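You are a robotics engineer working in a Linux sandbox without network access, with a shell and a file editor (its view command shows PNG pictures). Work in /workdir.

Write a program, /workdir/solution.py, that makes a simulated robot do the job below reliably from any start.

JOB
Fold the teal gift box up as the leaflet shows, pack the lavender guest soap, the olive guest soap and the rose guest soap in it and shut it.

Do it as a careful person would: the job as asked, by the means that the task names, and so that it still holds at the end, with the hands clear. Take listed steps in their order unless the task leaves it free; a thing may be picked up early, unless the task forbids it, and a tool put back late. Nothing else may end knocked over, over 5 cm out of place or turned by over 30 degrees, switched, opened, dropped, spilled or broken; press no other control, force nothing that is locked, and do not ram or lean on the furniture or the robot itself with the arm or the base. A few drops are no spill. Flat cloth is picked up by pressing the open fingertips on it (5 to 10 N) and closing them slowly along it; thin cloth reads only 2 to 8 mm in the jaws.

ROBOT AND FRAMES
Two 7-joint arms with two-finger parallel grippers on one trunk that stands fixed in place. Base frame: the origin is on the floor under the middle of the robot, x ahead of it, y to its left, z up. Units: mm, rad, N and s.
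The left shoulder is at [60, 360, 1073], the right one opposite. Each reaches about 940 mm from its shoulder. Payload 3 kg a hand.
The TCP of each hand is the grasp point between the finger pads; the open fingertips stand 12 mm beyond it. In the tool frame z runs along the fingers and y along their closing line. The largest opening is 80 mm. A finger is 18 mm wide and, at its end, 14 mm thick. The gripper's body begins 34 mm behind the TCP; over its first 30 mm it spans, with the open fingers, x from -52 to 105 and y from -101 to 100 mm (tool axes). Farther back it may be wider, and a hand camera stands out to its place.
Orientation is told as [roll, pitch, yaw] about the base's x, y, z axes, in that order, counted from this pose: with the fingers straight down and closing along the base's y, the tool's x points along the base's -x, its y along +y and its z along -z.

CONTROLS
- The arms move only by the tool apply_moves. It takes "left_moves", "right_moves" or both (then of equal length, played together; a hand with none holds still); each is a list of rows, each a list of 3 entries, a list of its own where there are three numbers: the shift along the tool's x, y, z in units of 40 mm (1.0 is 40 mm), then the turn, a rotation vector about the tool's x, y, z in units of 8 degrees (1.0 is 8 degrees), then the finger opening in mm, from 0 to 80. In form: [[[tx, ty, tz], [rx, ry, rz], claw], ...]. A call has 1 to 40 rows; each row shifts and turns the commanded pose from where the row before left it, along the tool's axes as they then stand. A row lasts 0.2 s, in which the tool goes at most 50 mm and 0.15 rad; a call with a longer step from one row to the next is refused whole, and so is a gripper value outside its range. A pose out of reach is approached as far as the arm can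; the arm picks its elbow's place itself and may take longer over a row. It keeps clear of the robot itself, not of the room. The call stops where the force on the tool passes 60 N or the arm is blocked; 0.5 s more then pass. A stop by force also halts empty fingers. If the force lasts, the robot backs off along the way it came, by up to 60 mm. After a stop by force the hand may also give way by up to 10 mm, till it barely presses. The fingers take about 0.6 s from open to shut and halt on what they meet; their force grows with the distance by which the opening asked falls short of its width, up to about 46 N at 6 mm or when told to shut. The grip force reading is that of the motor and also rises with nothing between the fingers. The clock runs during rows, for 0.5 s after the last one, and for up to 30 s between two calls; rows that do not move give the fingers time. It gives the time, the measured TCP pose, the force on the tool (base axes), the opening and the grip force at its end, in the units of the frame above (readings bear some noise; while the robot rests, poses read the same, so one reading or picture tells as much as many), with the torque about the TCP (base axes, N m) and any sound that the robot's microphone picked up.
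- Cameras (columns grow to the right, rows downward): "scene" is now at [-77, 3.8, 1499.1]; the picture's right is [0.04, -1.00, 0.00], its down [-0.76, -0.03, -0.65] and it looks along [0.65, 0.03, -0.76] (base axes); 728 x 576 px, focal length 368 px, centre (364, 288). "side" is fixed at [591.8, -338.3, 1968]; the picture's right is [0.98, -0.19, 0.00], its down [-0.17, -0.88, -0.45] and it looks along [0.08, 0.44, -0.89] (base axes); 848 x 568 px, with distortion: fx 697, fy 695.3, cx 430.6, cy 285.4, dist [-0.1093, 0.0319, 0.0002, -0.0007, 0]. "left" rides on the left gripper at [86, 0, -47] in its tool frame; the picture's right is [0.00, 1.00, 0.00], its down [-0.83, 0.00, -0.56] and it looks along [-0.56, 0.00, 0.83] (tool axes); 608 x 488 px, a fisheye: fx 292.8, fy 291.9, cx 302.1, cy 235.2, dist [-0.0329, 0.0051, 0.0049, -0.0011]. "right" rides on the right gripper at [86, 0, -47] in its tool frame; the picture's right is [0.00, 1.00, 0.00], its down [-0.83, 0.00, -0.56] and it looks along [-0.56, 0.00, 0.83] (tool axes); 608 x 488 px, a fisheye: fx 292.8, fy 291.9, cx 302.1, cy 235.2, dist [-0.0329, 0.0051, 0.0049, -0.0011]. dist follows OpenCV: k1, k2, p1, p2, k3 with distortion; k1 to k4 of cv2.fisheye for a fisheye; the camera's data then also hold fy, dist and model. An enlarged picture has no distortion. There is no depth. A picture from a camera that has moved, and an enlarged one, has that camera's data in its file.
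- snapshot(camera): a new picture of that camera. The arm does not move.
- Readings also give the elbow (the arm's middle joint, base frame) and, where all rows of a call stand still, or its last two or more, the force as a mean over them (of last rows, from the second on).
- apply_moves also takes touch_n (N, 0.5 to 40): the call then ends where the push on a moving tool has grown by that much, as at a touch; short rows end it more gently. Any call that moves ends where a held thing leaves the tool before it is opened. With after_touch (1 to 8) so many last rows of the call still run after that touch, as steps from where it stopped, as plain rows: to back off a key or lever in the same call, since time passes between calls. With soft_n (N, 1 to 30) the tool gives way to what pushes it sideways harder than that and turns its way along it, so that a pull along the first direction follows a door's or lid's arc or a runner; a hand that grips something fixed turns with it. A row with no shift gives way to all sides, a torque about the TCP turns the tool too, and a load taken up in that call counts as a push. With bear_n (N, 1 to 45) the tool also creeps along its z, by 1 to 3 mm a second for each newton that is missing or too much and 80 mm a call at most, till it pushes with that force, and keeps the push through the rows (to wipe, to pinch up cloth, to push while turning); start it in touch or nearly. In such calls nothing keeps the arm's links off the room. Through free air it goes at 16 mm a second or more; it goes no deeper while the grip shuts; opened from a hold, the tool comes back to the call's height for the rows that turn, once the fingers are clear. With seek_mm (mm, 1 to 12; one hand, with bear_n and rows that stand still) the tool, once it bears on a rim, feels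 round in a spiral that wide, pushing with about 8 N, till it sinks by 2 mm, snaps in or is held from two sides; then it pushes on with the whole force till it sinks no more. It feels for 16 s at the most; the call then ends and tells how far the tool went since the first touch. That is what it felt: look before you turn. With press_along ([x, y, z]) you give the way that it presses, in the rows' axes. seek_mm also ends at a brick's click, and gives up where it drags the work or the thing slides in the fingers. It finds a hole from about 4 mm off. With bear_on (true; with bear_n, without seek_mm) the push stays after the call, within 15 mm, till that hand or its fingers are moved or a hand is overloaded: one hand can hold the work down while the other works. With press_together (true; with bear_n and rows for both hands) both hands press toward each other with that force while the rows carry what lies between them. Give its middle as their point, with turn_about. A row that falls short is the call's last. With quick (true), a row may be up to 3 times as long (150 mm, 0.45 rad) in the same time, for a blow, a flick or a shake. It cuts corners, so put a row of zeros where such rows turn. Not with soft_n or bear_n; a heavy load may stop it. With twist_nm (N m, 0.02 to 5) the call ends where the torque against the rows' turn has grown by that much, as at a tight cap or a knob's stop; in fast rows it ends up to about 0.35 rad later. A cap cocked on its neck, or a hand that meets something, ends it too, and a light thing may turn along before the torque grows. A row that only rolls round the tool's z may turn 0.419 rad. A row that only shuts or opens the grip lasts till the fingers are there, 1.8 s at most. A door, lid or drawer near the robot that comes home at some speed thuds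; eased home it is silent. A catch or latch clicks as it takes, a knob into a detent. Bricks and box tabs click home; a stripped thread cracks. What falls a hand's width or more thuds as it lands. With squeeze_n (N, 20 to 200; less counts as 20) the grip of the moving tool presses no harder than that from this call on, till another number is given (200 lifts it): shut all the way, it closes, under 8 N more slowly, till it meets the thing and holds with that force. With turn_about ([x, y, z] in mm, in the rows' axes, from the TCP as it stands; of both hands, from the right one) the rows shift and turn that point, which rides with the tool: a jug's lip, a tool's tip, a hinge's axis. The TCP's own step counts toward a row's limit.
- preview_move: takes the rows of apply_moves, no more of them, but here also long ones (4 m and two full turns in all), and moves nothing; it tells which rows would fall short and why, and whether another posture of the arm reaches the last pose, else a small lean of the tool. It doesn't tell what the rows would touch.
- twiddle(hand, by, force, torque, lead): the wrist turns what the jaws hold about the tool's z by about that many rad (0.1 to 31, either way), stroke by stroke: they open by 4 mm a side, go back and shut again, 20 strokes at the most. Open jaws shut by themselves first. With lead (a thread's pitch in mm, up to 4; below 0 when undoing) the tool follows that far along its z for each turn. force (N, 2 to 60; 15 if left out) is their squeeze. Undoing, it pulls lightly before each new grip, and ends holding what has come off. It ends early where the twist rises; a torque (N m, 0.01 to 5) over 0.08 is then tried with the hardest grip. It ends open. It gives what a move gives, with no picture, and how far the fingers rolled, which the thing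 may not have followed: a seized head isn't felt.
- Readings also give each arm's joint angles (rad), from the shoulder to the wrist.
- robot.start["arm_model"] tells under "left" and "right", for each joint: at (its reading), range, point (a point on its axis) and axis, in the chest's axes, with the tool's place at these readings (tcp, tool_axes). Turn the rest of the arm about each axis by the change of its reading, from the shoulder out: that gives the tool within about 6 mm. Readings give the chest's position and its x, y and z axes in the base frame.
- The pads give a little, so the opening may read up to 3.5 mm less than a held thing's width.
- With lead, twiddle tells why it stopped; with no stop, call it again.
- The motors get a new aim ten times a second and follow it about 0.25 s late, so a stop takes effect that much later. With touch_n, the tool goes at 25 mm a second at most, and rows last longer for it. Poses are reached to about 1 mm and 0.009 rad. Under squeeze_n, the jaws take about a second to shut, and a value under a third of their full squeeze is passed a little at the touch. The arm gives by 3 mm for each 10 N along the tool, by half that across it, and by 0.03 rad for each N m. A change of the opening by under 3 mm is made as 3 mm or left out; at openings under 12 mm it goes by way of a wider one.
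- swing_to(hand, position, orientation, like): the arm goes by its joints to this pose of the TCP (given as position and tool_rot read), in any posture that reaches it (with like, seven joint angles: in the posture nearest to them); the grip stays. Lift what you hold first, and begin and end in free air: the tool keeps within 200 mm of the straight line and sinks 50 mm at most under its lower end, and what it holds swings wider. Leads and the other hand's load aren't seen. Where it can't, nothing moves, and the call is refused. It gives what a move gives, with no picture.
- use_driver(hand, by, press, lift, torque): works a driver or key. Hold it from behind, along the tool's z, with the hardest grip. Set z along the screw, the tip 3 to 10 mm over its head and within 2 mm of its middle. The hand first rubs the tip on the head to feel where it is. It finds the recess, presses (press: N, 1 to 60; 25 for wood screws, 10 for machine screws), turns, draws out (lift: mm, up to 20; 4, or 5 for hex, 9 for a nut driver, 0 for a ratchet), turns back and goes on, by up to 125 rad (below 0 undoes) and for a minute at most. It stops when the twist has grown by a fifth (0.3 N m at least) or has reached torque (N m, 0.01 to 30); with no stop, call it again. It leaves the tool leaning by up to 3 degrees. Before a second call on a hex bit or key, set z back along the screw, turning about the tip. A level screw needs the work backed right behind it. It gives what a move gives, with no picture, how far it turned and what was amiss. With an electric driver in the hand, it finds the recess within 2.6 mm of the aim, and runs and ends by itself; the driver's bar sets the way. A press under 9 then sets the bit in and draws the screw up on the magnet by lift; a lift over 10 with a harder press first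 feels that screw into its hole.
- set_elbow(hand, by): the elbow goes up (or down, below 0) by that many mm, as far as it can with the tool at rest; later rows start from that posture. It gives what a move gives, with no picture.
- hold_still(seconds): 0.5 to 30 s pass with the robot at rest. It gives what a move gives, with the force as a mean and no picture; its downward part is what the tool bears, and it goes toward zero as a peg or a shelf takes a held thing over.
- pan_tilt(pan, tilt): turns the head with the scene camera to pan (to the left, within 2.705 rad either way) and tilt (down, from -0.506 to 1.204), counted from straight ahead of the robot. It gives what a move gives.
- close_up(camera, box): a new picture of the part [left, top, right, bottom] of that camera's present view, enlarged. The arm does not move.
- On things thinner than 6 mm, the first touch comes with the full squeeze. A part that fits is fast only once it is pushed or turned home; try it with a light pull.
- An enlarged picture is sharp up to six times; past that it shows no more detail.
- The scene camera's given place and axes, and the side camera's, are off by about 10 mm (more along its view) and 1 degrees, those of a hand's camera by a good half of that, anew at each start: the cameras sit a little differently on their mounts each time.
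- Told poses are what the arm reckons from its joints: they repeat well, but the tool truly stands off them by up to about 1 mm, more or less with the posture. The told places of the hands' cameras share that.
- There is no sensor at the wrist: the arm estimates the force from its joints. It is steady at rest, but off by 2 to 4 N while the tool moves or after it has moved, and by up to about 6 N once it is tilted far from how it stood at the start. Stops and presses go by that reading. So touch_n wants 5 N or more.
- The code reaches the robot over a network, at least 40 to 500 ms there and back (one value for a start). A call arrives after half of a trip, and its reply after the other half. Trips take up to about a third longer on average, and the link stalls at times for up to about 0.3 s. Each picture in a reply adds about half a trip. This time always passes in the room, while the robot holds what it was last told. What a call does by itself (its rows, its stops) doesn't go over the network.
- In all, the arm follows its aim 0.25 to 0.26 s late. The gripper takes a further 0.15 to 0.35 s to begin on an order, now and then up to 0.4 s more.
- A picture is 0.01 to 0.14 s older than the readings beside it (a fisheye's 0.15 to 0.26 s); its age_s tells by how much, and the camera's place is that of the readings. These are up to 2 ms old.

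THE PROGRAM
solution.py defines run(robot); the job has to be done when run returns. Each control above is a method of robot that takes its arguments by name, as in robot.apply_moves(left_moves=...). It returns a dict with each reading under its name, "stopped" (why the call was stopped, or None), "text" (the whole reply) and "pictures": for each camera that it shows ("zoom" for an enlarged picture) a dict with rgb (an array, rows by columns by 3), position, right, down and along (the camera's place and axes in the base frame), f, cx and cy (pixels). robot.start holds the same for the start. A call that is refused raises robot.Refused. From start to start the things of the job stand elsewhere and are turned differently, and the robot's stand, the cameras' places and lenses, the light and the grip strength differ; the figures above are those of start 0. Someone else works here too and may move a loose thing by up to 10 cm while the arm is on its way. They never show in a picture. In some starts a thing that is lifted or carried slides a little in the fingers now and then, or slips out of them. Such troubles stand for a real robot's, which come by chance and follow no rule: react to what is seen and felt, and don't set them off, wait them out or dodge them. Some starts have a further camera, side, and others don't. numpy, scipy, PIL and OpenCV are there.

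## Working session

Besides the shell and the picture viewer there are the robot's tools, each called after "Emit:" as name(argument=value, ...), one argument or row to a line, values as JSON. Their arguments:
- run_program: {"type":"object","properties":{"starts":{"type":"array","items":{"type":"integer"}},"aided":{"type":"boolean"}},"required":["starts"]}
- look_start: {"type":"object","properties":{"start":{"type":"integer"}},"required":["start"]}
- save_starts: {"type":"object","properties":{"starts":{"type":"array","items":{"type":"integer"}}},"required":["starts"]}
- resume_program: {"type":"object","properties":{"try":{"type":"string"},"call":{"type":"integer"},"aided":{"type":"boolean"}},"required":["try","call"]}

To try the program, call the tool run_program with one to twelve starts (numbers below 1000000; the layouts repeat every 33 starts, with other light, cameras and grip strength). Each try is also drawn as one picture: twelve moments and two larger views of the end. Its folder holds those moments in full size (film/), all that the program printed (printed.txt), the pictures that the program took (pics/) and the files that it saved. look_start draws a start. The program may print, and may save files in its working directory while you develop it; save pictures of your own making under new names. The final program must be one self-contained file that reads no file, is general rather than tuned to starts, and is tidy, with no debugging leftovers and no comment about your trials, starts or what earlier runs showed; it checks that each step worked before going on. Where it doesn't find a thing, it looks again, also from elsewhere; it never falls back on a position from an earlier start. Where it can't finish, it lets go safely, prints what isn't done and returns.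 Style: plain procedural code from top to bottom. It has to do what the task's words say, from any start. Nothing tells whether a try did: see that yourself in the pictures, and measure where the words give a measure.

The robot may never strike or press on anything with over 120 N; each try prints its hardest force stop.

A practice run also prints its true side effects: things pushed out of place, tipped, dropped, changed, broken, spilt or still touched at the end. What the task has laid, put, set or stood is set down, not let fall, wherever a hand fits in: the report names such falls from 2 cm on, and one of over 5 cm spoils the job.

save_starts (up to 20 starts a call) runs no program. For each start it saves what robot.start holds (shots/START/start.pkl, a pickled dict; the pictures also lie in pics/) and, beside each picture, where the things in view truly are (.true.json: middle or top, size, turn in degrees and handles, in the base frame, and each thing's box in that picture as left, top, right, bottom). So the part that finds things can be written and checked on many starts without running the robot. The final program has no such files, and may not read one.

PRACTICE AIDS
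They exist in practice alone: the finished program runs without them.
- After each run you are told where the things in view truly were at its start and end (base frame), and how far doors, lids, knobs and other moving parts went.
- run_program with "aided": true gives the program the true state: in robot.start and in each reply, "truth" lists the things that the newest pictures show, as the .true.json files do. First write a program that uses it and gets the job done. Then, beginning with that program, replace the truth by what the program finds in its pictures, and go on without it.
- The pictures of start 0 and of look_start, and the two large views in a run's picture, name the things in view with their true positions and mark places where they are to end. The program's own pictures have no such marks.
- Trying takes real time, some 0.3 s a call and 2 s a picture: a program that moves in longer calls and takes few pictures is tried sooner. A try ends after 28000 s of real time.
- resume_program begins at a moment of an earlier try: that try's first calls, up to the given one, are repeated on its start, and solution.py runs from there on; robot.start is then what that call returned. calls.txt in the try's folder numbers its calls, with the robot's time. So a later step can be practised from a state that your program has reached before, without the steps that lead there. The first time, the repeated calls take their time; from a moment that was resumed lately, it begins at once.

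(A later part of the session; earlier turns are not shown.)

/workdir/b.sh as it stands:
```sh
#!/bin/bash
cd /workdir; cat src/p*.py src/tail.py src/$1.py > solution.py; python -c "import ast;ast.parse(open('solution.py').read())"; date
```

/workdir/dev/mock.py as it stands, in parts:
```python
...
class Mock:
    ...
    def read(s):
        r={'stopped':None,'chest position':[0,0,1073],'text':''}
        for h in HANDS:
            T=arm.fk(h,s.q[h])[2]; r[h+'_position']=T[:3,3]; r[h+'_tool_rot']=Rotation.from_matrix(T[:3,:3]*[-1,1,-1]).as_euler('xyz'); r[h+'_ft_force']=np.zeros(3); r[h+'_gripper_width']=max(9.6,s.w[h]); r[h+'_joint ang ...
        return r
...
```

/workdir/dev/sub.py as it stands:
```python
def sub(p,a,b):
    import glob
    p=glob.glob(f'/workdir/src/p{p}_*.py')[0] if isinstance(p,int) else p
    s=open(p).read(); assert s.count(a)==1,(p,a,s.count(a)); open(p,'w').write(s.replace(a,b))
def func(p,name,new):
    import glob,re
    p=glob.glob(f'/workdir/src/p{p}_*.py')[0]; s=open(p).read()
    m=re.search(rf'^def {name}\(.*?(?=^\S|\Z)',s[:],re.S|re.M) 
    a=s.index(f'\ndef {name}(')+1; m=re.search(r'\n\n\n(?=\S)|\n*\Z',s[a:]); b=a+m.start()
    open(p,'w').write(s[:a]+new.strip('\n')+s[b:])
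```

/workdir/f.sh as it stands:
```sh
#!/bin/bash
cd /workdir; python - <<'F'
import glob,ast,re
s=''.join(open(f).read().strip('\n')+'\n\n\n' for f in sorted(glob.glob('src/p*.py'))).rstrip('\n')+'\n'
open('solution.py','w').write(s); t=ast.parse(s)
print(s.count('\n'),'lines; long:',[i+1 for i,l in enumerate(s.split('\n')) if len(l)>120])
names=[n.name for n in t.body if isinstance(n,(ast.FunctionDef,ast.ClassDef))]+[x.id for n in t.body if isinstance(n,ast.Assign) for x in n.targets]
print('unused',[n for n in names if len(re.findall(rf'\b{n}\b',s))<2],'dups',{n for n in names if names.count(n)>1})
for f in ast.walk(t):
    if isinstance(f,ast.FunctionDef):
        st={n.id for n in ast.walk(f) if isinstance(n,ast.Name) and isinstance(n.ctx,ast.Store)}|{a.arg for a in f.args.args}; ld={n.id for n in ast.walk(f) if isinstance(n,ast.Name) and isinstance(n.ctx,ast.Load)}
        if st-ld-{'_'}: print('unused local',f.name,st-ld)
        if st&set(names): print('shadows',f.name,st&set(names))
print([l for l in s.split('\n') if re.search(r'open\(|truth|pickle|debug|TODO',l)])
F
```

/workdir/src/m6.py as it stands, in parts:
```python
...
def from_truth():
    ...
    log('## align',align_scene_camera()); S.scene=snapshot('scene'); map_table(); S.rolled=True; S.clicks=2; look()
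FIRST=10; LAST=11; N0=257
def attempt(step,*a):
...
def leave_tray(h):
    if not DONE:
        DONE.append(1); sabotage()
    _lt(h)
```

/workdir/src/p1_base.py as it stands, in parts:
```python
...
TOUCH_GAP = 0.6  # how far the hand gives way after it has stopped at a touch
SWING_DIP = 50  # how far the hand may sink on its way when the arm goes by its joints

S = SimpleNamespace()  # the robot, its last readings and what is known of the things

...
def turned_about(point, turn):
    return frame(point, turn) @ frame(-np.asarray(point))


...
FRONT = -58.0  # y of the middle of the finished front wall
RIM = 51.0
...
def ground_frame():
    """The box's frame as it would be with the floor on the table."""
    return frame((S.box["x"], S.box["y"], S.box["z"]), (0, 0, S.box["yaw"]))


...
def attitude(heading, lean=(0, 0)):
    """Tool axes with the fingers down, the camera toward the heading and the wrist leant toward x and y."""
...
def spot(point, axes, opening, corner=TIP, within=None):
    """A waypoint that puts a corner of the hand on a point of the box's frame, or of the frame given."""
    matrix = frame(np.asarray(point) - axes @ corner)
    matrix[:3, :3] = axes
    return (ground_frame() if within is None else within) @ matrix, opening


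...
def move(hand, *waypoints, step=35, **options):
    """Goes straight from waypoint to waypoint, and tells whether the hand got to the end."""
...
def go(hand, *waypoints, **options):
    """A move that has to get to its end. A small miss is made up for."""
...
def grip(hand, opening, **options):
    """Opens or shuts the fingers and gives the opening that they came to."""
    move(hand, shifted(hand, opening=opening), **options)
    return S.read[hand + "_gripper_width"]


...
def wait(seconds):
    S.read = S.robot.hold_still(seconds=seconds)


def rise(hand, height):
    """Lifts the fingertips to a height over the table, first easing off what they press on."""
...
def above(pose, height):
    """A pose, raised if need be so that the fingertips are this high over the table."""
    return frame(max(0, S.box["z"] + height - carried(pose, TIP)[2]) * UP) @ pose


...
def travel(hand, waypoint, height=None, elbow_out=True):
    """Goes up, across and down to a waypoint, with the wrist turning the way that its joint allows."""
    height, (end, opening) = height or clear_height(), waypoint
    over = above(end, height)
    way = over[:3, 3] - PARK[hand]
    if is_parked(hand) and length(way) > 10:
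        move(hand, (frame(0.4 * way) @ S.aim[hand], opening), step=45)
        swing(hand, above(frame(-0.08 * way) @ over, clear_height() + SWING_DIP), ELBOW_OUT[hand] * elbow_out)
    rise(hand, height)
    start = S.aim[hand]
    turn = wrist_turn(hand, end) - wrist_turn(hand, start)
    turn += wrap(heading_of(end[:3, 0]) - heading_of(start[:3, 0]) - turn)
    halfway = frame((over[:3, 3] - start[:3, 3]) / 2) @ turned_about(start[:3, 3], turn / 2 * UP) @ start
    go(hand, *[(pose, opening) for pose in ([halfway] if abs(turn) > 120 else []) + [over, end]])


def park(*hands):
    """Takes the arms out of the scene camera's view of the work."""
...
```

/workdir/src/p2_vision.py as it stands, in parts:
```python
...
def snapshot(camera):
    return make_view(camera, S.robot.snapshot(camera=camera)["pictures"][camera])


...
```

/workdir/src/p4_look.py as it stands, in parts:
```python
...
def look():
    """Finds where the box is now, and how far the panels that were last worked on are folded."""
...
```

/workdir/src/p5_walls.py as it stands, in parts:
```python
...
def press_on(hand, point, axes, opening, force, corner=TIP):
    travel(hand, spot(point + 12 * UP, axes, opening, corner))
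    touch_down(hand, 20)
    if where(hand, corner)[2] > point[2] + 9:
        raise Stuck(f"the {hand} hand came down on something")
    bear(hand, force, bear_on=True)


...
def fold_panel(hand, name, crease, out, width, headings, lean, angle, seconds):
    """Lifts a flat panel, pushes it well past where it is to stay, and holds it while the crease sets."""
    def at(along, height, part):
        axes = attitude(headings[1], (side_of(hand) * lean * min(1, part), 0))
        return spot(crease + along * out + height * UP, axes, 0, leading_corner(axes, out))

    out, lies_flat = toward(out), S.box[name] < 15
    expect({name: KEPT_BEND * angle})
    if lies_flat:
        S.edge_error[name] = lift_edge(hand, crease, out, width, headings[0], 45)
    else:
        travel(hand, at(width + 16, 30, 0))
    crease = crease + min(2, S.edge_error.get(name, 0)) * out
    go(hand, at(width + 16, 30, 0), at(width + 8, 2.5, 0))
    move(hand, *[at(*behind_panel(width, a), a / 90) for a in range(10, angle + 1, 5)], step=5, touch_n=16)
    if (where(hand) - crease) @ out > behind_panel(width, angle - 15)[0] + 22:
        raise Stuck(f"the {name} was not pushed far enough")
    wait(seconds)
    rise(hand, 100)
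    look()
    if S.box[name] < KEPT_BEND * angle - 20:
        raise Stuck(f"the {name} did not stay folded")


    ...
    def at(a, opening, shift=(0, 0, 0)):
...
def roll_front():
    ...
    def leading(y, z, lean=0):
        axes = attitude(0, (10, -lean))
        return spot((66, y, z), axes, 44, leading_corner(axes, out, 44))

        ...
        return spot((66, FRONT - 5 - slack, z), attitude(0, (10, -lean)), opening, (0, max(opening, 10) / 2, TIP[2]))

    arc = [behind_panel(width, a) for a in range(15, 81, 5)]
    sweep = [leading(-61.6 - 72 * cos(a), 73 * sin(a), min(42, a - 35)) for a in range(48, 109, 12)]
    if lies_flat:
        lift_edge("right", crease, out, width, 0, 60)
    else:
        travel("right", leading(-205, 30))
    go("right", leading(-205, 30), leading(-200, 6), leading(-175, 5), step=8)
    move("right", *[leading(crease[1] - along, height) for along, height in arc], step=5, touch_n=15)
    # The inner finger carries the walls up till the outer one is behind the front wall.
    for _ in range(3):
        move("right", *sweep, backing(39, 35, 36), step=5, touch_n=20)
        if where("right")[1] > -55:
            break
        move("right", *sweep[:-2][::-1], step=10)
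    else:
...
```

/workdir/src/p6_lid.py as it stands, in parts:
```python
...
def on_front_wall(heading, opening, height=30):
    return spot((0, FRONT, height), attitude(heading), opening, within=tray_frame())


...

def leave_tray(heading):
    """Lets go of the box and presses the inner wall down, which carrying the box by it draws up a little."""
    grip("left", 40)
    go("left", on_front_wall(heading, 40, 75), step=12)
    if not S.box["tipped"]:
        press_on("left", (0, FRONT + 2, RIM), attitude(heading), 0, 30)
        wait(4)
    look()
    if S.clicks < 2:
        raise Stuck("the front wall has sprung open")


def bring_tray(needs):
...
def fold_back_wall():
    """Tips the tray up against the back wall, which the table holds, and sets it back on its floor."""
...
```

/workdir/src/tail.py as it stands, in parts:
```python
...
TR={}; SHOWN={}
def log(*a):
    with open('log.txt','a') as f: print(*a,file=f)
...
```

```bash
cd /workdir && grep -v "^[0-9]* t[0-9]* [a-z_/]*$" runs/139_start1117/log.txt | cut -c1-210 | sed -n '14,140p' | sed 's/fold_back_wall\///; s/towel=([^)]*)/TOWEL/' | grep -v "park/\(rise\|travel\)" | cut -c1-190
```

```text
276 t577 back_wall/leave_tray/sabotage/park/swing swing left [-1.9  1.   2.1  2.6 -0.8  1.3  0.8]
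278 t580 wall/leave_tray/sabotage/press_on/travel L [-183.2  201.8  258.4] F [ 0  0 -2] g40.0
279 t582 eave_tray/sabotage/press_on/travel/swing swing left [-1.8  0.8  2.   2.8 -1.1  0.6  1. ]
280 t584 wall/leave_tray/sabotage/press_on/travel L [-96.7  38.9  64.5] F [0 1 0] g40.0
281 t587 /leave_tray/sabotage/press_on/touch_down L [-97.5  38.6  50.9] F [2 2 2] g39.8 touch
282 t589 k_wall/leave_tray/sabotage/press_on/bear L [-97.2  39.   49.9] F [ 2  3 23] g39.4
283 t591 old_back_wall/leave_tray/sabotage/travel R [ -82.1 -293.8  289.9] F [-1  2 -2] g40.5
284 t596 ck_wall/leave_tray/sabotage/travel/swing swing right [ 0.2  0.5  0.6  1.6 -0.3  1.1 -2.2]
285 t598 old_back_wall/leave_tray/sabotage/travel R [ 59.3 -58.1  70.1] F [-1  1 -1] g40.5
286 t600 leave_tray/sabotage R [ 59.5 -58.1  29.4] F [ 1  0 -1] g40.5
287 t601 leave_tray/sabotage/grip R [ 59.2 -58.2  29.7] F [ 0  0 -1] g9.4 IW=102
288 t603 leave_tray/sabotage R [ 58.1 -62.1  31.6] F [-5  9  2] g12.8 WT=59 IW=108 box=(560,148,743,-7,0)
289 t603 leave_tray/sabotage RFE=90
290 t604 leave_tray/sabotage R [ 57.3 -65.7  33.9] F [-8 14 10] g16.3 LBE=83 WT=26 IW=125 box=(560,144,743,-8,0)
292 t606 leave_tray/sabotage R [ 59.6 -72.5  36.6] F [-7 15 25] g18.2 WT=-9 IW=144 BW=37 box=(562,138,743,-8,0)
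294 t610 leave_tray/sabotage/grip R [ 59.2 -71.3  37. ] F [ 0  2 -1] g80.1 SHORT:row 1 (row 1: the arm can't take that pose from this posture; short by 0.0 mm and 0.07 rad) LS=86 RS=78 LFE=8
295 t611 leave_tray/sabotage R [  58.6 -125.5   75. ] F [-1  2 -1] g80.1 IW=80
297 t612 leave_tray/sabotage/rise L [-97.2  39.8  55.5] F [ 0 -1  0] g40.0 LS=70 LFE=72 WT=17 IW=79 box=(575,141,743,-7,0)
298 t613 leave_tray/sabotage/rise L [-97.2  40.4 129.8] F [0 0 0] g40.0
299 t615 leave_tray/sabotage/rise R [  58.6 -125.5  130.4] F [ 0  1 -2] g80.1
301 t621 back_wall/leave_tray/sabotage/park/swing swing right [ 0.4 -0.3  0.   2.4  0.   1.   0.5]
303 t625 ack_wall/leave_tray/sabotage/travel/rise L [-97.4  40.1 188. ] F [ 0 -1  0] g40.0
304 t627 old_back_wall/leave_tray/sabotage/travel L [  0.5 -58.  109.8] F [ 0 -1  0] g40.0
## sabotaged
305 t628 old_back_wall/leave_tray/leave_tray/grip L [  0.5 -58.3 110.2] F [ 0 -1  0] g40.0
306 t629 leave_tray/leave_tray L [ -0.3 -58.4  74.8] F [-1  0 -1] g40.0
307 t631 ave_tray/leave_tray/press_on/travel/rise L [  0.1 -58.  188. ] F [-1  0 -1] g40.0
308 t632 ll/leave_tray/leave_tray/press_on/travel L [  1.  -57.   66.6] F [ 0 -2 10] g0.0 LS=73 RFE=76 FW=48 WT=19 IW=82
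309 t634 eave_tray/leave_tray/press_on/touch_down L [  1.2 -57.3  66.9] F [0 1 5] g0.0 touch
## PRINT fold_back_wall: the left hand came down on something
310 t635 let_go L [ -0.3 -55.8 109.8] F [-1 -1 -1] g0.0 IW=81
311 t637 let_go/grip L [ -0.4 -55.8 109.7] F [-1 -1 -1] g80.1
312 t638 let_go/rise L [ -0.2 -55.6 120. ] F [ 0 -1 -2] g80.1
314 t642 look/look/match_box/park/swing swing left [-1.9  1.   2.1  2.6 -0.8  1.3  0.8] TOWEL hand=(515,-495,1174,0,0)
## look 0.68/0.65/0.69/0.22/0.70/0.19/0.84/0.15 321 t644 [574. 140.  -7.] err [-0.8 -1.   0.  -0.4] LS=90/73 RS=90/78 LFE=90/72 RFE=90/76 WT=39/19 IW=63/81 BW=36/37
322 t666 roll_front/press_on/travel L [-163.8  223.8  252. ] F [0 0 1] g80.1
323 t668 roll_front/press_on/travel/swing swing left [-1.4  0.7  1.6  2.4 -1.   0.9  0.7]
324 t670 roll_front/press_on/travel L [-7.5 98.1 15. ] F [-1 -1 -2] g80.1 box=(575,141,779,-7,36)
325 t673 roll_front/press_on/touch_down L [-7.1 97.9  7.8] F [-1  0  0] g80.1 touch BW=28 LID=-2 box=(575,135,769,-7,25)
326 t674 roll_front/press_on/bear L [-6.9 97.4  4.7] F [-3  0 26] g80.1 BW=8 LID=0 box=(574,130,752,-7,8)
327 t676 roll_front/travel R [ -76.8 -364.4  282.8] F [-1  1 -1] g44.0 box=(574,130,750,-7,7)
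328 t680 roll_front/travel/swing swing right [-0.4  0.4  0.8  1.9 -0.2  1.1 -2.4] BW=6
329 t682 roll_front/travel R [  66.8 -239.2   31.8] F [-2  0  3] g44.0 box=(574,130,748,-7,5) oliv=(602,-128,761,57,0)
330 t685 roll_front R [  72.2 -206.5   29.8] F [-1 -2 52] g44.5 oliv=(611,-97,761,57,0)
## PRINT fold_back_wall: the right hand did not get where it was sent (it fell short)
331 t687 let_go L [-15.   97.9  38.9] F [0 1 0] g80.1 BW=11 box=(572,131,743,-7,0)
332 t688 let_go/grip L [-14.8  97.9  38.7] F [0 0 0] g80.1
333 t690 let_go/rise L [-14.7  98.1 120.3] F [-2  0  0] g80.1
334 t691 let_go R [  72.9 -210.    47.6] F [ 0  0 -1] g44.0 oliv=(608,-99,762,57,0)
335 t693 let_go/grip R [  72.8 -209.9   47.5] F [ 0  0 -1] g80.1
336 t694 let_go/rise R [  72.8 -210.3  120.8] F [ 0  0 -2] g80.1
339 t700 look/look/match_box/park/swing swing left [-2.   1.   2.1  2.6 -0.9  1.3  0.6]
341 t706 look/look/match_box/park/swing swing right [ 0.4 -0.3  0.   2.5  0.   1.   0.4]
## look 0.89/0.94 343 t708 [572. 131.  -7.] err [-0.3  0.5  0.   0.1] LS=90/73 RS=90/78 LFE=90/72 RFE=90/76 FW=45/47 WT=55/19 IW=46/81
344 t712 roll_front/press_on/travel L [-162.1  230.6  233. ] F [-1  0 -1] g80.1
345 t714 roll_front/press_on/travel/swing swing left [-1.3  0.7  1.5  2.4 -1.1  0.8  0.8]
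346 t716 roll_front/press_on/travel L [-8.2 99.  14.7] F [ 0 -1  0] g80.1 box=(572,131,747,-7,4)
347 t719 roll_front/press_on/touch_down L [-8.  98.4  5.4] F [0 0 2] g80.1 touch BW=3 box=(572,131,745,-7,2)
348 t720 roll_front/press_on/bear L [-7.  97.9  4.5] F [-4  2 25] g80.1 BW=0 box=(573,131,743,-7,0)
349 t722 roll_front/travel R [ -78.5 -357.7  254.4] F [-1 -1 -2] g44.0
350 t726 roll_front/travel/swing swing right [-0.3  0.5  0.7  2.  -0.3  1.  -2.4]
351 t728 roll_front/travel R [  66.9 -239.2   31.6] F [1 3 3] g44.0 oliv=(609,-97,761,57,0)
352 t730 roll_front R [  74.2 -203.    26.6] F [ 7  6 41] g45.1 oliv=(619,-64,763,57,23)
## PRINT fold_back_wall: the right hand did not get where it was sent (it fell short)
353 t732 let_go L [-16.8  98.9  37.7] F [-2  0  0] g80.1 BW=6 box=(570,131,743,-7,0)
354 t733 let_go/grip L [-16.5  98.7  38. ] F [-2  0 -1] g80.1
355 t735 let_go/rise L [-16.1  98.5 120.1] F [-1 -1 -1] g80.1 oliv=(619,-63,762,57,21)
356 t736 let_go R [  72.6 -210.2   46.9] F [ 1  1 -3] g44.0 lave=(656,-175,762,61,0) oliv=(620,-61,759,58,14) rose=(534,-98,762,55,0) soap=(595,-137,746,58,0)
357 t738 let_go/grip R [  72.7 -210.2   47.1] F [ 1  1 -3] g80.1
358 t739 let_go/rise R [  72.5 -210.3  120. ] F [ 1  1 -1] g80.1
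361 t743 look/look/match_box/park/swing swing left [-2.   1.   2.   2.6 -0.9  1.3  0.7]
363 t749 look/look/match_box/park/swing swing right [ 0.4 -0.3  0.   2.5  0.   0.9  0.4]
## look 0.94/0.93 365 t751 [569. 131.  -7.] err [-0.7  0.4  0.   0.1] LS=90/73 RS=90/78 LFE=90/72 RFE=90/76 FW=48/47 WT=18/19 IW=83/81
366 t755 roll_front/press_on/travel L [-159.4  231.2  230.6] F [ 0 -1  0] g80.1
367 t757 roll_front/press_on/travel/swing swing left [-1.3  0.7  1.5  2.4 -1.1  0.8  0.8]
368 t759 roll_front/press_on/travel L [-8.8 98.5 15.2] F [1 0 0] g80.1
369 t762 roll_front/press_on/touch_down L [-7.7 98.3  5.3] F [ 0 -1  0] g80.1 touch BW=2
370 t763 roll_front/press_on/bear L [-7.3 97.8  4.5] F [-1  1 24] g80.1 BW=0
371 t765 roll_front/travel R [ -76.9 -357.7  254.2] F [-1  0 -2] g44.0
372 t769 roll_front/travel/swing swing right [-0.3  0.5  0.7  2.  -0.3  1.  -2.4]
373 t771 roll_front/travel R [  66.4 -238.2   31.7] F [-1  0  3] g44.0 oliv=(623,-57,761,58,0)
374 t773 roll_front R [  69.4 -227.    14.5] F [-1  1 -3] g43.9 STOP:nd): the force on the tool passed its limit at 250 N (the readings are from after the stop); the commanded pose is now th
## PRINT fold_back_wall: the right hand did not get where it was sent (stopped in row 8 (right hand): the force on the tool passed its limit at 250 N (the readings are from after the stop); 
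375 t774 let_go R [  76.8 -227.7   62.9] F [-1  1 -1] g44.0
376 t776 let_go/grip R [  76.8 -227.7   63. ] F [-1  1 -1] g80.1
377 t777 let_go/rise R [  76.2 -227.6  118.7] F [ 0  1 -2] g80.1
378 t779 let_go L [-14.6  98.   47.5] F [-1  0  0] g80.1 BW=5
379 t779 let_go/grip L [-14.4  98.   47.5] F [-2  0  0] g80.1
380 t781 let_go/rise L [-14.6  98.2 120.7] F [-1  0  0] g80.1
383 t785 look/look/match_box/park/swing swing left [-2.   1.   2.   2.6 -0.9  1.3  0.7]
385 t791 look/look/match_box/park/swing swing right [ 0.3 -0.3  0.   2.5  0.   0.9  0.4]
## look 0.94/0.92 387 t793 [571. 130.  -7.] err [-0.6  0.1  0.   0.2] LS=90/73 RS=90/78 LFE=90/72 RFE=90/76 FW=48/47 WT=18/19 IW=83/81
388 t797 roll_front/press_on/travel L [-162.   231.5  232. ] F [-3 -2  1] g80.1
389 t799 roll_front/press_on/travel/swing swing left [-1.3  0.7  1.5  2.4 -1.1  0.8  0.8]
390 t801 roll_front/press_on/travel L [-8.8 98.1 15. ] F [ 0 -1  0] g80.1
391 t804 roll_front/press_on/touch_down L [-8.6 97.8  5.1] F [ 1 -1  1] g80.1 touch BW=2 box=(571,130,744,-7,2)
392 t805 roll_front/press_on/bear L [-7.8 97.5  4.4] F [-1  1 25] g80.1 BW=0 box=(572,129,743,-7,0)
393 t807 roll_front/travel R [ -79.6 -356.4  252.8] F [ 0 -1 -2] g44.0
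394 t811 roll_front/travel/swing swing right [-0.3  0.5  0.7  2.  -0.3  1.  -2.4]
395 t813 roll_front/travel R [  65.7 -239.1   29.4] F [0 0 1] g44.0
396 t815 roll_front R [  67.9 -210.6   10.7] F [-1 -3  9] g44.4 lave=(662,-149,761,60,0) oliv=(641,-19,752,57,0) rose=(543,-69,761,54,0) soap=(603,-108,746,57,0)
397 t819 roll_front R [  64.9 -155.4   48.6] F [ 0  1 -2] g44.0 lave=(662,-134,762,60,0) oliv=(646,-8,752,57,0) rose=(543,-54,762,54,0) soap=(603,-93,746,57,0)
398 t825 roll_front R [ 67.2 -49.5  49.4] F [ 1 -3 -3] g36.4 LS=78 RFE=89 FW=88 WT=13 IW=78
399 t826 roll_front R [ 66.1 -53.1  43.3] F [0 4 8] g37.1 LS=80 RS=80 FW=85 WT=18 IW=82
400 t828 roll_front R [ 66.  -45.   30.6] F [ 2 -3 -1] g36.6 LS=84 RS=84 RFE=92 FW=90 WT=32 IW=99
401 t831 roll_front R [ 66.  -49.   18.1] F [ 0 -2 -1] g26.9 STOP:nd): the held thing left the tool; the commanded pose is now the measured one LS=86 RS=86 RFE=90 WT=42 IW=111 box=(574,130,7
402 t831 roll_front R [ 66.1 -48.9  17.7] F [-1 -2  1] g27.0
403 t833 roll_front/rise L [-8.8 97.3 14.7] F [ 0 -1  1] g80.1 IW=112 BW=5
404 t834 roll_front/rise L [-8.4 97.9 99.9] F [ 1 -1  0] g80.1 LFE=90 WT=43
405 t836 roll_front R [ 66.6 -49.5  11.5] F [ 0  0 -1] g26.9 WT=46 IW=114 box=(575,132,743,-8,1)
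```

View /workdir/runs/139_start1117/film.png

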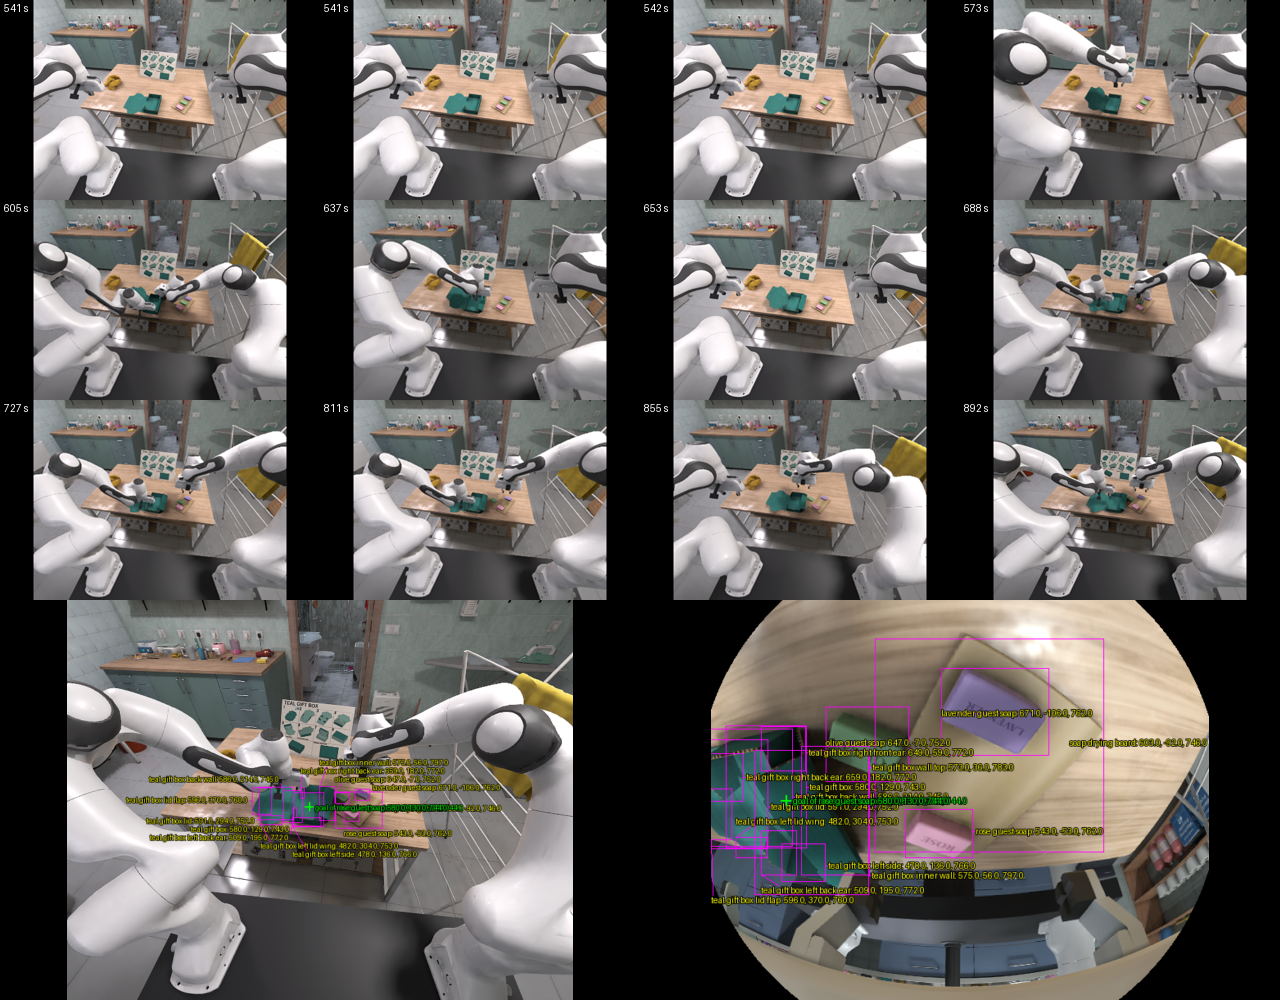

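```bash
cd /workdir && cp src_bak_137/p*.py src/ && python - <<'F'
s=open('src/m4.py').read()
s=s[:s.index('FIRST=10')]
s+='''
N0=257
def peek(h):
    k=S.read; S.robot.snapshot(camera='side'); S.robot.snapshot(camera=h); S.read=k; log('      ',[round(TR['box '+k]['now'],1) for k in ('front wall','wall top','inner wall')],'clicks',S.clicks)
def attempt(step,*a):
    NSTEP[0]+=1
    if NSTEP[0]>1: return
    from_truth(); S.retries=0
    travel('right',spot((96.5,-10,110),attitude(0,(5,0)),40),elbow_out=False)
    park('right')
    press_on('left',(-96.5,40,RIM),attitude(180,(-20,10)),40,25)
    ax=attitude(0,(0,0)); X=40
    def w(a,z=30,o=0): return spot((X,FRONT,z),ax,o,within=ground_frame()@turned_about((0,-61.6,1.5),(a,0,0)))
    travel('right',w(0,70,40),elbow_out=False); go('right',w(0,30,40),step=8,touch_n=8); grip('right',0); peek('right')
    move('right',*[w(a) for a in range(3,19,3)],touch_n=20); peek('right')
    move('right',*[w(a) for a in range(15,-1,-3)],touch_n=20); peek('right')
    rise('left',130); peek('right')
    grip('right',0,squeeze_n=20); peek('right')
    for z in (27,24,21):
        move('right',*[w(a,z) for a in (0,-3,-6,-3,0)]); peek('right')
    grip('right',40,squeeze_n=200); peek('right'); rise('right',130); wait(3); peek('right')
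'''
s=s.replace("S.robot.snapshot(camera='side'); ","").replace("    travel('right',spot((96.5,-10,110),attitude(0,(5,0)),40),elbow_out=False)\n    park('right')\n","")
open('src/m6.py','w').write(s)
F
./b.sh m6
```

```text
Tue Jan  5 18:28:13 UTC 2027
```

Emit:
resume_program(
  try="123_start1117",
  call=257,
  aided=true,
)

```text
start 1117: the program ran to its end; ended at 587 s after 38 calls; force stops 0; side effects: none; picture: runs/140_start1117/film.png
truly, at the start (base frame, mm): teal gift box middle [691.0, 135.0, 743.0], turned -40.0 degrees; lavender guest soap middle [661.0, -167.0, 762.0], turned 60.0 degrees; teal gift box inside top [692.0, 137.0, 744.0], turned -40.0 degrees; olive guest soap middle [600.0, -128.0, 762.0], turned 57.0 degrees; rose guest soap middle [540.0, -89.0, 762.0], turned 54.0 degrees; hand towel middle [591.0, -427.0, 1174.0], its own corners [[470.0, -423.0, 1046.0], [708.0, -444.0, 1048.0], [707.0, -421.0, 1056.0], [474.0, -412.0, 1057.0]], 6% lying open; teal gift box left front ear middle [542.0, 146.0, 743.0], turned to -0.0 degrees (shut 90.0, open 0.0); teal gift box left side middle [598.0, 213.0, 743.0], turned to 0.0 degrees (shut 90.0, open 0.0); teal gift box front wall middle [635.0, 70.0, 743.0], turned to -0.0 degrees (shut 90.0, open 0.0); teal gift box wall top middle [618.0, 49.0, 743.0], turned to -0.0 degrees (shut 90.0, open 0.0); teal gift box inner wall middle [600.0, 28.0, 743.0], turned to -0.0 degrees (shut 90.0, open 0.0); teal gift box left back ear middle [654.0, 278.0, 743.0], turned to 0.0 degrees (shut 90.0, open 0.0); soap drying board middle [600.0, -128.0, 746.0], turned 57.0 degrees; teal gift box back wall middle [746.0, 201.0, 743.0], turned to -0.0 degrees (shut 90.0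, open 0.0); teal gift box left lid wing middle [716.0, 335.0, 743.0], turned to 0.0 degrees (shut 90.0, open 0.0); teal gift box right front ear middle [726.0, -9.0, 743.0], turned to -0.0 degrees (shut 90.0, open 0.0)
truly, at the end (base frame, mm): teal gift box middle [561.0, 154.0, 743.0], turned -5.0 degrees; lavender guest soap middle [661.0, -167.0, 762.0], turned 60.0 degrees; teal gift box inside top [561.0, 156.0, 744.0], turned -5.0 degrees; olive guest soap middle [600.0, -128.0, 762.0], turned 57.0 degrees; rose guest soap middle [540.0, -89.0, 762.0], turned 54.0 degrees; teal gift box wall top middle [556.0, 95.0, 791.0], turned to 81.0 degrees (shut 90.0, open 0.0); teal gift box left back ear middle [496.0, 219.0, 767.0], turned to 86.6 degrees (shut 90.0, open 0.0); teal gift box left side middle [464.0, 162.0, 767.0], turned to 88.9 degrees (shut 90.0, open 0.0); teal gift box right front ear middle [624.0, 90.0, 767.0], turned to 89.6 degrees (shut 90.0, open 0.0); teal gift box inner wall middle [556.0, 99.0, 768.0], turned to 98.0 degrees (shut 90.0, open 0.0); teal gift box front wall middle [556.0, 92.0, 767.0], turned to 89.5 degrees (shut 90.0, open 0.0); teal gift box right side middle [658.0, 146.0, 767.0], turned to 88.9 degrees (shut 90.0, open 0.0); teal gift box left front ear middle [489.0, 101.0, 767.0], turned to 89.6 degrees (shut 90.0, open 0.0); teal gift box back wall middle [568.0, 239.0, 743.0], turned to -0.1 degrees (shut 90.0, open 0.0); teal gift box right back ear middle [636.0, 206.0, 767.0], turned to 89.0 degrees (shut 90.0, open 0.0); teal gift box left lid wing middle [466.0, 331.0, 743.0], turned to 0.4 degrees (shut 90.0, open 0.0)
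truly, parts that move: teal gift box left front ear turns from 90 (shut) to 0 (open) degrees: -0 at the start, -0 to 90.9 on the way, 89.6 at the end; teal gift box left side turns from 90 (shut) to 0 (open) degrees: 0 at the start, 0 to 89.2 on the way, 88.9 at the end; teal gift box front wall turns from 90 (shut) to 0 (open) degrees: -0 at the start, -0 to 90.5 on the way, 89.5 at the end; teal gift box wall top turns from 90 (shut) to 0 (open) degrees: -0 at the start, -0 to 89.9 on the way, 81 at the end; teal gift box inner wall turns from 90 (shut) to 0 (open) degrees: -0 at the start, -0 to 110.2 on the way, 98 at the end; teal gift box left back ear turns from 90 (shut) to 0 (open) degrees: 0 at the start, 0 to 86.6 on the way, 86.6 at the end; teal gift box back wall turns from 90 (shut) to 0 (open) degrees: -0 at the start, -0.4 to 0.3 on the way, -0.1 at the end; teal gift box left lid wing turns from 90 (shut) to 0 (open) degrees: 0 at the start, 0 to 0.4 on the way, 0.4 at the end
The box is folded, packed and shut.
```

```bash
cd /workdir && grep -v "^[0-9]* t[0-9]* [a-z_/]*$" runs/140_start1117/log.txt | cut -c1-160 | sed -n '11,60p'
```

```text
272 t562 travel R [ 40.1 -57.9  69.2] F [ 0  0 -1] g40.5
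273 t564  R [ 40.5 -58.5  31. ] F [ 0  1 -2] g40.5
274 t565 grip R [ 40.1 -58.8  30.1] F [ 0 -1 -1] g9.5 IW=91
275 t565 peek RFE=90
       [89.5, 89.9, 90.6] clicks 0
276 t567  R [ 39.1 -63.4  31.5] F [-3  7  1] g14.5 WT=66 IW=99 box=(560,146,744,-7,1)
       [88.6, 65.5, 99.4] clicks 0
278 t569  R [ 41.4 -58.3  31.2] F [ 1 -1 -1] g9.9 WT=69 IW=107 box=(561,150,744,-5,1)
       [90.5, 68.6, 107.1] clicks 0
280 t570 rise L [-97.   39.9  56.3] F [1 0 0] g40.0 WT=70 IW=110 box=(560,152,743,-5,0)
281 t572 rise L [-97.   39.8 108. ] F [-1 -1 -1] g40.0 SHORT:row 3 (row 3: the arm would meet the other arm; short by 4.0 mm and 0.0 rad)
       [90.0, 69.9, 110.2] clicks 0
283 t574 grip R [ 40.5 -57.5  30.5] F [ 0  0 -2] g9.4
       [90.0, 69.8, 110.2] clicks 0
285 t576  R [ 39.9 -57.8  29.3] F [1 2 1] g9.4 WT=71 IW=109
       [89.9, 71.0, 109.1] clicks 0
287 t578  R [ 40.8 -55.8  28.7] F [ 1  3 10] g9.5 WT=77 IW=104 box=(561,154,743,-5,0)
       [89.7, 76.6, 103.7] clicks 0
289 t580  R [ 41.8 -56.   28.1] F [-1  3 13] g9.5 HEARD click, click WT=82 IW=99
       [89.6, 81.5, 99.0] clicks 2
291 t581 grip R [ 41.7 -56.1  27.9] F [ 0  1 -3] g39.6 WT=81 IW=98
       [89.5, 81.0, 98.0] clicks 2
293 t583 rise R [ 40.4 -57.6 121.1] F [ 0  2 -2] g39.6
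       [89.5, 81.0, 98.0] clicks 2
## PRINT The box is folded, packed and shut.
```

```bash
cd /workdir && python - <<'F'
exec(open('dev/sub.py').read())
sub(1,'''SWING_DIP = 50  # how far the hand may sink on its way when the arm goes by its joints
''','''SWING_DIP = 50  # how far the hand may sink on its way when the arm goes by its joints
NEAR_TABLE = 48  # below this height a loose thing may be in the way, so the hand feels its way down
''')
sub(1,'''    go(hand, *[(pose, opening) for pose in ([halfway] if abs(turn) > 120 else []) + [over, end]])
''','''    low = above(end, NEAR_TABLE)
    go(hand, *[(pose, opening) for pose in ([halfway] if abs(turn) > 120 else []) + [over, low]])
    if low[2, 3] > end[2, 3]:
        go(hand, waypoint, step=5, touch_n=15)
''')
sub(5,'''    go(hand, at(width + 16, 30, 0), at(width + 8, 2.5, 0))
''','''    go(hand, at(width + 16, 30, 0))
    go(hand, at(width + 8, 2.5, 0), step=5, touch_n=15)
''')
sub(5,'''leading(-175, 5), step=8)''','''leading(-175, 5), step=5, touch_n=15)''')
func(6,'leave_tray','''def leave_tray(heading):
    """Lets go of the box. Carrying it draws the tabs up, so the fingers slide down the wall and then press on it."""
    if not S.box["tipped"]:
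        grip("left", 0, squeeze_n=20)
        move("left", on_front_wall(heading, 0, 17), step=2, touch_n=22)
    grip("left", 40, squeeze_n=200)
    go("left", on_front_wall(heading, 40, 75), step=12)
    if not S.box["tipped"]:
        press_on("left", (0, FRONT + 2, RIM), attitude(heading), 0, 30)
        wait(4)
    look()
''')
s=open('src/m6.py').read()
a=s.index("    for z in (27,24,21)"); b=s.index("    grip('right',40,squeeze_n=200)")
s=s[:a]+"    move('right',w(0,17),step=2,touch_n=22); peek('right')\n"+s[b:]
s=s.replace("range(3,19,3)","range(3,25,3)").replace("range(15,-1,-3)","range(21,-1,-3)")
s+='''    look(); fold_back_wall(); peek('left')
'''
open('src/m6.py','w').write(s)
F
./f.sh; ./b.sh m6
```

```text
1673 lines; long: []
unused ['run'] dups set()
[]
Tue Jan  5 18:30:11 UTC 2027
```

Emit:
resume_program(
  try="123_start1117",
  call=257,
  aided=true,
)

```text
start 1117: the program ran to its end; ended at 611 s after 50 calls; force stops 0; side effects: gift box inner is still touched; picture: runs/141_start1117/film.png
truly, at the start (base frame, mm): teal gift box middle [691.0, 135.0, 743.0], turned -40.0 degrees; lavender guest soap middle [661.0, -167.0, 762.0], turned 60.0 degrees; teal gift box inside top [692.0, 137.0, 744.0], turned -40.0 degrees; olive guest soap middle [600.0, -128.0, 762.0], turned 57.0 degrees; rose guest soap middle [540.0, -89.0, 762.0], turned 54.0 degrees; hand towel middle [591.0, -427.0, 1174.0], its own corners [[470.0, -423.0, 1046.0], [708.0, -444.0, 1048.0], [707.0, -421.0, 1056.0], [474.0, -412.0, 1057.0]], 6% lying open; teal gift box left front ear middle [542.0, 146.0, 743.0], turned to -0.0 degrees (shut 90.0, open 0.0); teal gift box left side middle [598.0, 213.0, 743.0], turned to 0.0 degrees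 (shut 90.0, open 0.0); teal gift box front wall middle [635.0, 70.0, 743.0], turned to -0.0 degrees (shut 90.0, open 0.0); teal gift box wall top middle [618.0, 49.0, 743.0], turned to -0.0 degrees (shut 90.0, open 0.0); teal gift box inner wall middle [600.0, 28.0, 743.0], turned to -0.0 degrees (shut 90.0, open 0.0); teal gift box left back ear middle [654.0, 278.0, 743.0], turned to 0.0 degrees (shut 90.0, open 0.0); soap drying board middle [600.0, -128.0, 746.0], turned 57.0 degrees; teal gift box back wall middle [746.0, 201.0, 743.0], turned to -0.0 degrees (shut 90.0, open 0.0); teal gift box left lid wing middle [716.0, 335.0, 743.0], turned to 0.0 degrees (shut 90.0, open 0.0); teal gift box right front ear middle [726.0, -9.0, 743.0], turned to -0.0 degrees (shut 90.0, open 0.0)
truly, at the end (base frame, mm): teal gift box middle [565.0, 192.0, 743.0], turned -5.0 degrees; lavender guest soap middle [661.0, -167.0, 762.0], turned 60.0 degrees; teal gift box inside top [565.0, 194.0, 745.0], turned -5.0 degrees; olive guest soap middle [600.0, -128.0, 762.0], turned 57.0 degrees; rose guest soap middle [540.0, -89.0, 762.0], turned 54.0 degrees; teal gift box inner wall middle [556.0, 101.0, 788.0], turned to 56.0 degrees (shut 90.0, open 0.0); teal gift box wall top middle [555.0, 87.0, 767.0], turned to 46.8 degrees (shut 90.0, open 0.0); teal gift box front wall middle [557.0, 109.0, 753.0], turned to 26.2 degrees (shut 90.0, open 0.0); teal gift box left front ear middle [483.0, 129.0, 771.0], turned to 64.7 degrees (shut 90.0, open 0.0); teal gift box left side middle [464.0, 202.0, 767.0], turned to 79.4 degrees (shut 90.0, open 0.0); teal gift box right side middle [665.0, 183.0, 767.0], turned to 79.3 degrees (shut 90.0, open 0.0); teal gift box right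 back ear middle [644.0, 243.0, 772.0], turned to 88.9 degrees (shut 90.0, open 0.0); teal gift box left back ear middle [496.0, 259.0, 772.0], turned to 84.8 degrees (shut 90.0, open 0.0); teal gift box back wall middle [573.0, 278.0, 744.0], turned to -0.7 degrees (shut 90.0, open 0.0); soap drying board middle [600.0, -128.0, 746.0], turned 57.0 degrees; teal gift box lid middle [580.0, 358.0, 743.0], turned to -0.1 degrees (shut 90.0, open 0.0)
truly, parts that move: teal gift box left front ear turns from 90 (shut) to 0 (open) degrees: -0 at the start, -0 to 90.9 on the way, 64.7 at the end; teal gift box left side turns from 90 (shut) to 0 (open) degrees: 0 at the start, 0 to 89.3 on the way, 79.4 at the end; teal gift box front wall turns from 90 (shut) to 0 (open) degrees: -0 at the start, -0 to 90.5 on the way, 26.2 at the end; teal gift box wall top turns from 90 (shut) to 0 (open) degrees: -0 at the start, -0 to 89.9 on the way, 46.8 at the end; teal gift box inner wall turns from 90 (shut) to 0 (open) degrees: -0 at the start, -0 to 108.6 on the way, 56 at the end; teal gift box left back ear turns from 90 (shut) to 0 (open) degrees: 0 at the start, 0 to 87 on the way, 84.8 at the end; teal gift box back wall turns from 90 (shut) to 0 (open) degrees: -0 at the start, -1 to 0.4 on the way, -0.7 at the end; teal gift box left lid wing turns from 90 (shut) to 0 (open) degrees: 0 at the start, 0 to 0.2 on the way, 0.2 at the end
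Not done: finding the flat box, finding the soaps, bringing the box within reach, folding the left side, folding the right side, folding the left ears, folding the right ears, rolling the front wall, turning the box, folding the back wall, laying the lid on the table, folding a wing, folding a wing, folding the flap, standing the box on its floor, packing the lavender soap, packing the olive soap, packing the rose soap, checking that all soaps are in, shutting the lid
```

```bash
cd /workdir && grep -v "^[0-9]* t[0-9]* [a-z_/]*$" runs/141_start1117/log.txt | cut -c1-160 | sed -n '13,34p'
```

```text
274 t566 grip R [ 39.9 -57.8  29.2] F [ 1  0 -1] g9.5 IW=91
275 t566 peek RFE=90
       [89.5, 89.8, 90.8] clicks 0
276 t568  R [ 37.6 -64.8  32.3] F [-7 12  3] g15.8 LBE=84 WT=54 IW=104 box=(560,144,743,-7,0)
       [88.2, 54.2, 104.2] clicks 0
278 t571  R [ 41.6 -57.8  32.2] F [ 0 -1  2] g9.7 LBE=87 WT=69 IW=106 box=(562,150,743,-5,0)
       [90.5, 68.9, 106.3] clicks 0
280 t572 rise L [-96.4  40.3  61.7] F [ 0 -2  0] g40.0 LBE=85 IW=107 box=(562,152,743,-5,0)
281 t573 rise L [-95.9  40.5 109.3] F [ 0  0 -2] g40.0 SHORT:row 3 (row 3: the arm would meet the other arm; short by 3.0 mm and 0.0 rad)
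       [90.5, 68.9, 107.0] clicks 0
283 t575 grip R [ 41.2 -57.3  31.4] F [0 0 3] g9.9
       [90.4, 68.9, 107.2] clicks 0
285 t577  R [ 41.4 -56.9  31. ] F [ 1  1 -1] g9.2 touch WT=72 IW=109
       [89.9, 71.5, 108.6] clicks 0
287 t578 grip R [ 40.3 -57.6  31.2] F [ 1  1 -1] g40.1 FW=86 WT=63 IW=76 box=(561,150,743,-5,0)
       [86.1, 62.8, 76.5] clicks 0
289 t580 rise R [ 40.2 -58.2 129.3] F [ 0  0 -3] g40.1 LS=84 RS=84 LFE=82 RFE=82 FW=51 WT=52 IW=61 box=(561,152,743,-5,0)
       [50.8, 51.5, 60.8] clicks 0
292 t585 look/look/match_box/park/rise L [-96.6  40.6 150.6] F [1 0 0] g40.0
293 t586 look/look/match_box/park/rise R [ 40.2 -58.2 151.1] F [-1  0 -3] g40.1
294 t588 look/look/match_box/park/swing swing left [-2.1  1.1  2.1  2.8 -0.9  1.3  0.7]
295 t590 look/look/match_box/park/travel L [-237.2  309.1  305.7] F [ 0  0 -3] g40.0 soap=(600,-128,746,57,0)
```

```bash
cd /workdir && python - <<'F'
exec(open('dev/sub.py').read())
sub(6,'''on_front_wall(heading, 0, 17), step=2, touch_n=22)''','''on_front_wall(heading, 0, 18), step=1)''')
s=open('src/m6.py').read()
s=s.replace("w(0,17),step=2,touch_n=22","w(0,18),step=1")
open('src/m6.py','w').write(s)
F
./b.sh m6
```

```text
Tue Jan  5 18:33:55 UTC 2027
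```

Emit:
resume_program(
  try="123_start1117",
  call=257,
  aided=true,
)

```text
start 1117: the program ran to its end; ended at 613 s after 50 calls; force stops 0; side effects: gift box inner is still touched; picture: runs/142_start1117/film.png
truly, at the start (base frame, mm): teal gift box middle [691.0, 135.0, 743.0], turned -40.0 degrees; lavender guest soap middle [661.0, -167.0, 762.0], turned 60.0 degrees; teal gift box inside top [692.0, 137.0, 744.0], turned -40.0 degrees; olive guest soap middle [600.0, -128.0, 762.0], turned 57.0 degrees; rose guest soap middle [540.0, -89.0, 762.0], turned 54.0 degrees; hand towel middle [591.0, -427.0, 1174.0], its own corners [[470.0, -423.0, 1046.0], [708.0, -444.0, 1048.0], [707.0, -421.0, 1056.0], [474.0, -412.0, 1057.0]], 6% lying open; teal gift box left front ear middle [542.0, 146.0, 743.0], turned to -0.0 degrees (shut 90.0, open 0.0); teal gift box left side middle [598.0, 213.0, 743.0], turned to 0.0 degrees (shut 90.0, open 0.0); teal gift box front wall middle [635.0, 70.0, 743.0], turned to -0.0 degrees (shut 90.0, open 0.0); teal gift box wall top middle [618.0, 49.0, 743.0], turned to -0.0 degrees (shut 90.0, open 0.0); teal gift box inner wall middle [600.0, 28.0, 743.0], turned to -0.0 degrees (shut 90.0, open 0.0); teal gift box left back ear middle [654.0, 278.0, 743.0], turned to 0.0 degrees (shut 90.0, open 0.0); soap drying board middle [600.0, -128.0, 746.0], turned 57.0 degrees; teal gift box back wall middle [746.0, 201.0, 743.0], turned to -0.0 degrees (shut 90.0, open 0.0); teal gift box left lid wing middle [716.0, 335.0, 743.0], turned to 0.0 degrees (shut 90.0, open 0.0); teal gift box right front ear middle [726.0, -9.0, 743.0], turned to -0.0 degrees (shut 90.0, open 0.0)
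truly, at the end (base frame, mm): teal gift box middle [566.0, 207.0, 748.0], turned -5.0 degrees; lavender guest soap middle [661.0, -167.0, 762.0], turned 60.0 degrees; teal gift box inside top [566.0, 209.0, 750.0], turned -5.0 degrees; olive guest soap middle [600.0, -128.0, 762.0], turned 57.0 degrees; rose guest soap middle [540.0, -89.0, 762.0], turned 54.0 degrees; teal gift box inner wall middle [556.0, 96.0, 787.0], turned to 40.4 degrees (shut 90.0, open 0.0); teal gift box wall top middle [557.0, 98.0, 760.0], turned to 32.7 degrees (shut 90.0, open 0.0); teal gift box front wall middle [559.0, 123.0, 751.0], turned to 21.0 degrees (shut 90.0, open 0.0); teal gift box left front ear middle [485.0, 141.0, 771.0], turned to 64.4 degrees (shut 90.0, open 0.0); teal gift box right side middle [666.0, 198.0, 773.0], turned to 79.3 degrees (shut 90.0, open 0.0); teal gift box left side middle [465.0, 214.0, 770.0], turned to 79.4 degrees (shut 90.0, open 0.0); teal gift box right back ear middle [644.0, 258.0, 781.0], turned to 88.8 degrees (shut 90.0, open 0.0); teal gift box left back ear middle [496.0, 271.0, 780.0], turned to 86.3 degrees (shut 90.0, open 0.0); teal gift box back wall middle [573.0, 293.0, 753.0], turned to -1.3 degrees (shut 90.0, open 0.0); soap drying board middle [600.0, -128.0, 746.0], turned 57.0 degrees; teal gift box lid middle [579.0, 373.0, 757.0], turned to -0.3 degrees (shut 90.0, open 0.0)
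truly, parts that move: teal gift box left front ear turns from 90 (shut) to 0 (open) degrees: -0 at the start, -0 to 90.9 on the way, 64.4 at the end; teal gift box left side turns from 90 (shut) to 0 (open) degrees: 0 at the start, 0 to 89.2 on the way, 79.4 at the end; teal gift box front wall turns from 90 (shut) to 0 (open) degrees: -0 at the start, -0 to 90.5 on the way, 21 at the end; teal gift box wall top turns from 90 (shut) to 0 (open) degrees: -0 at the start, -0 to 90 on the way, 32.7 at the end; teal gift box inner wall turns from 90 (shut) to 0 (open) degrees: -0 at the start, -0 to 110.3 on the way, 40.4 at the end; teal gift box left back ear turns from 90 (shut) to 0 (open) degrees: 0 at the start, 0 to 86.6 on the way, 86.3 at the end; teal gift box back wall turns from 90 (shut) to 0 (open) degrees: -0 at the start, -1.3 to 0.4 on the way, -1.3 at the end; teal gift box left lid wing turns from 90 (shut) to 0 (open) degrees: 0 at the start, 0 to 0.4 on the way, 0.4 at the end
Not done: finding the flat box, finding the soaps, bringing the box within reach, folding the left side, folding the right side, folding the left ears, folding the right ears, rolling the front wall, turning the box, folding the back wall, laying the lid on the table, folding a wing, folding a wing, folding the flap, standing the box on its floor, packing the lavender soap, packing the olive soap, packing the rose soap, checking that all soaps are in, shutting the lid
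```

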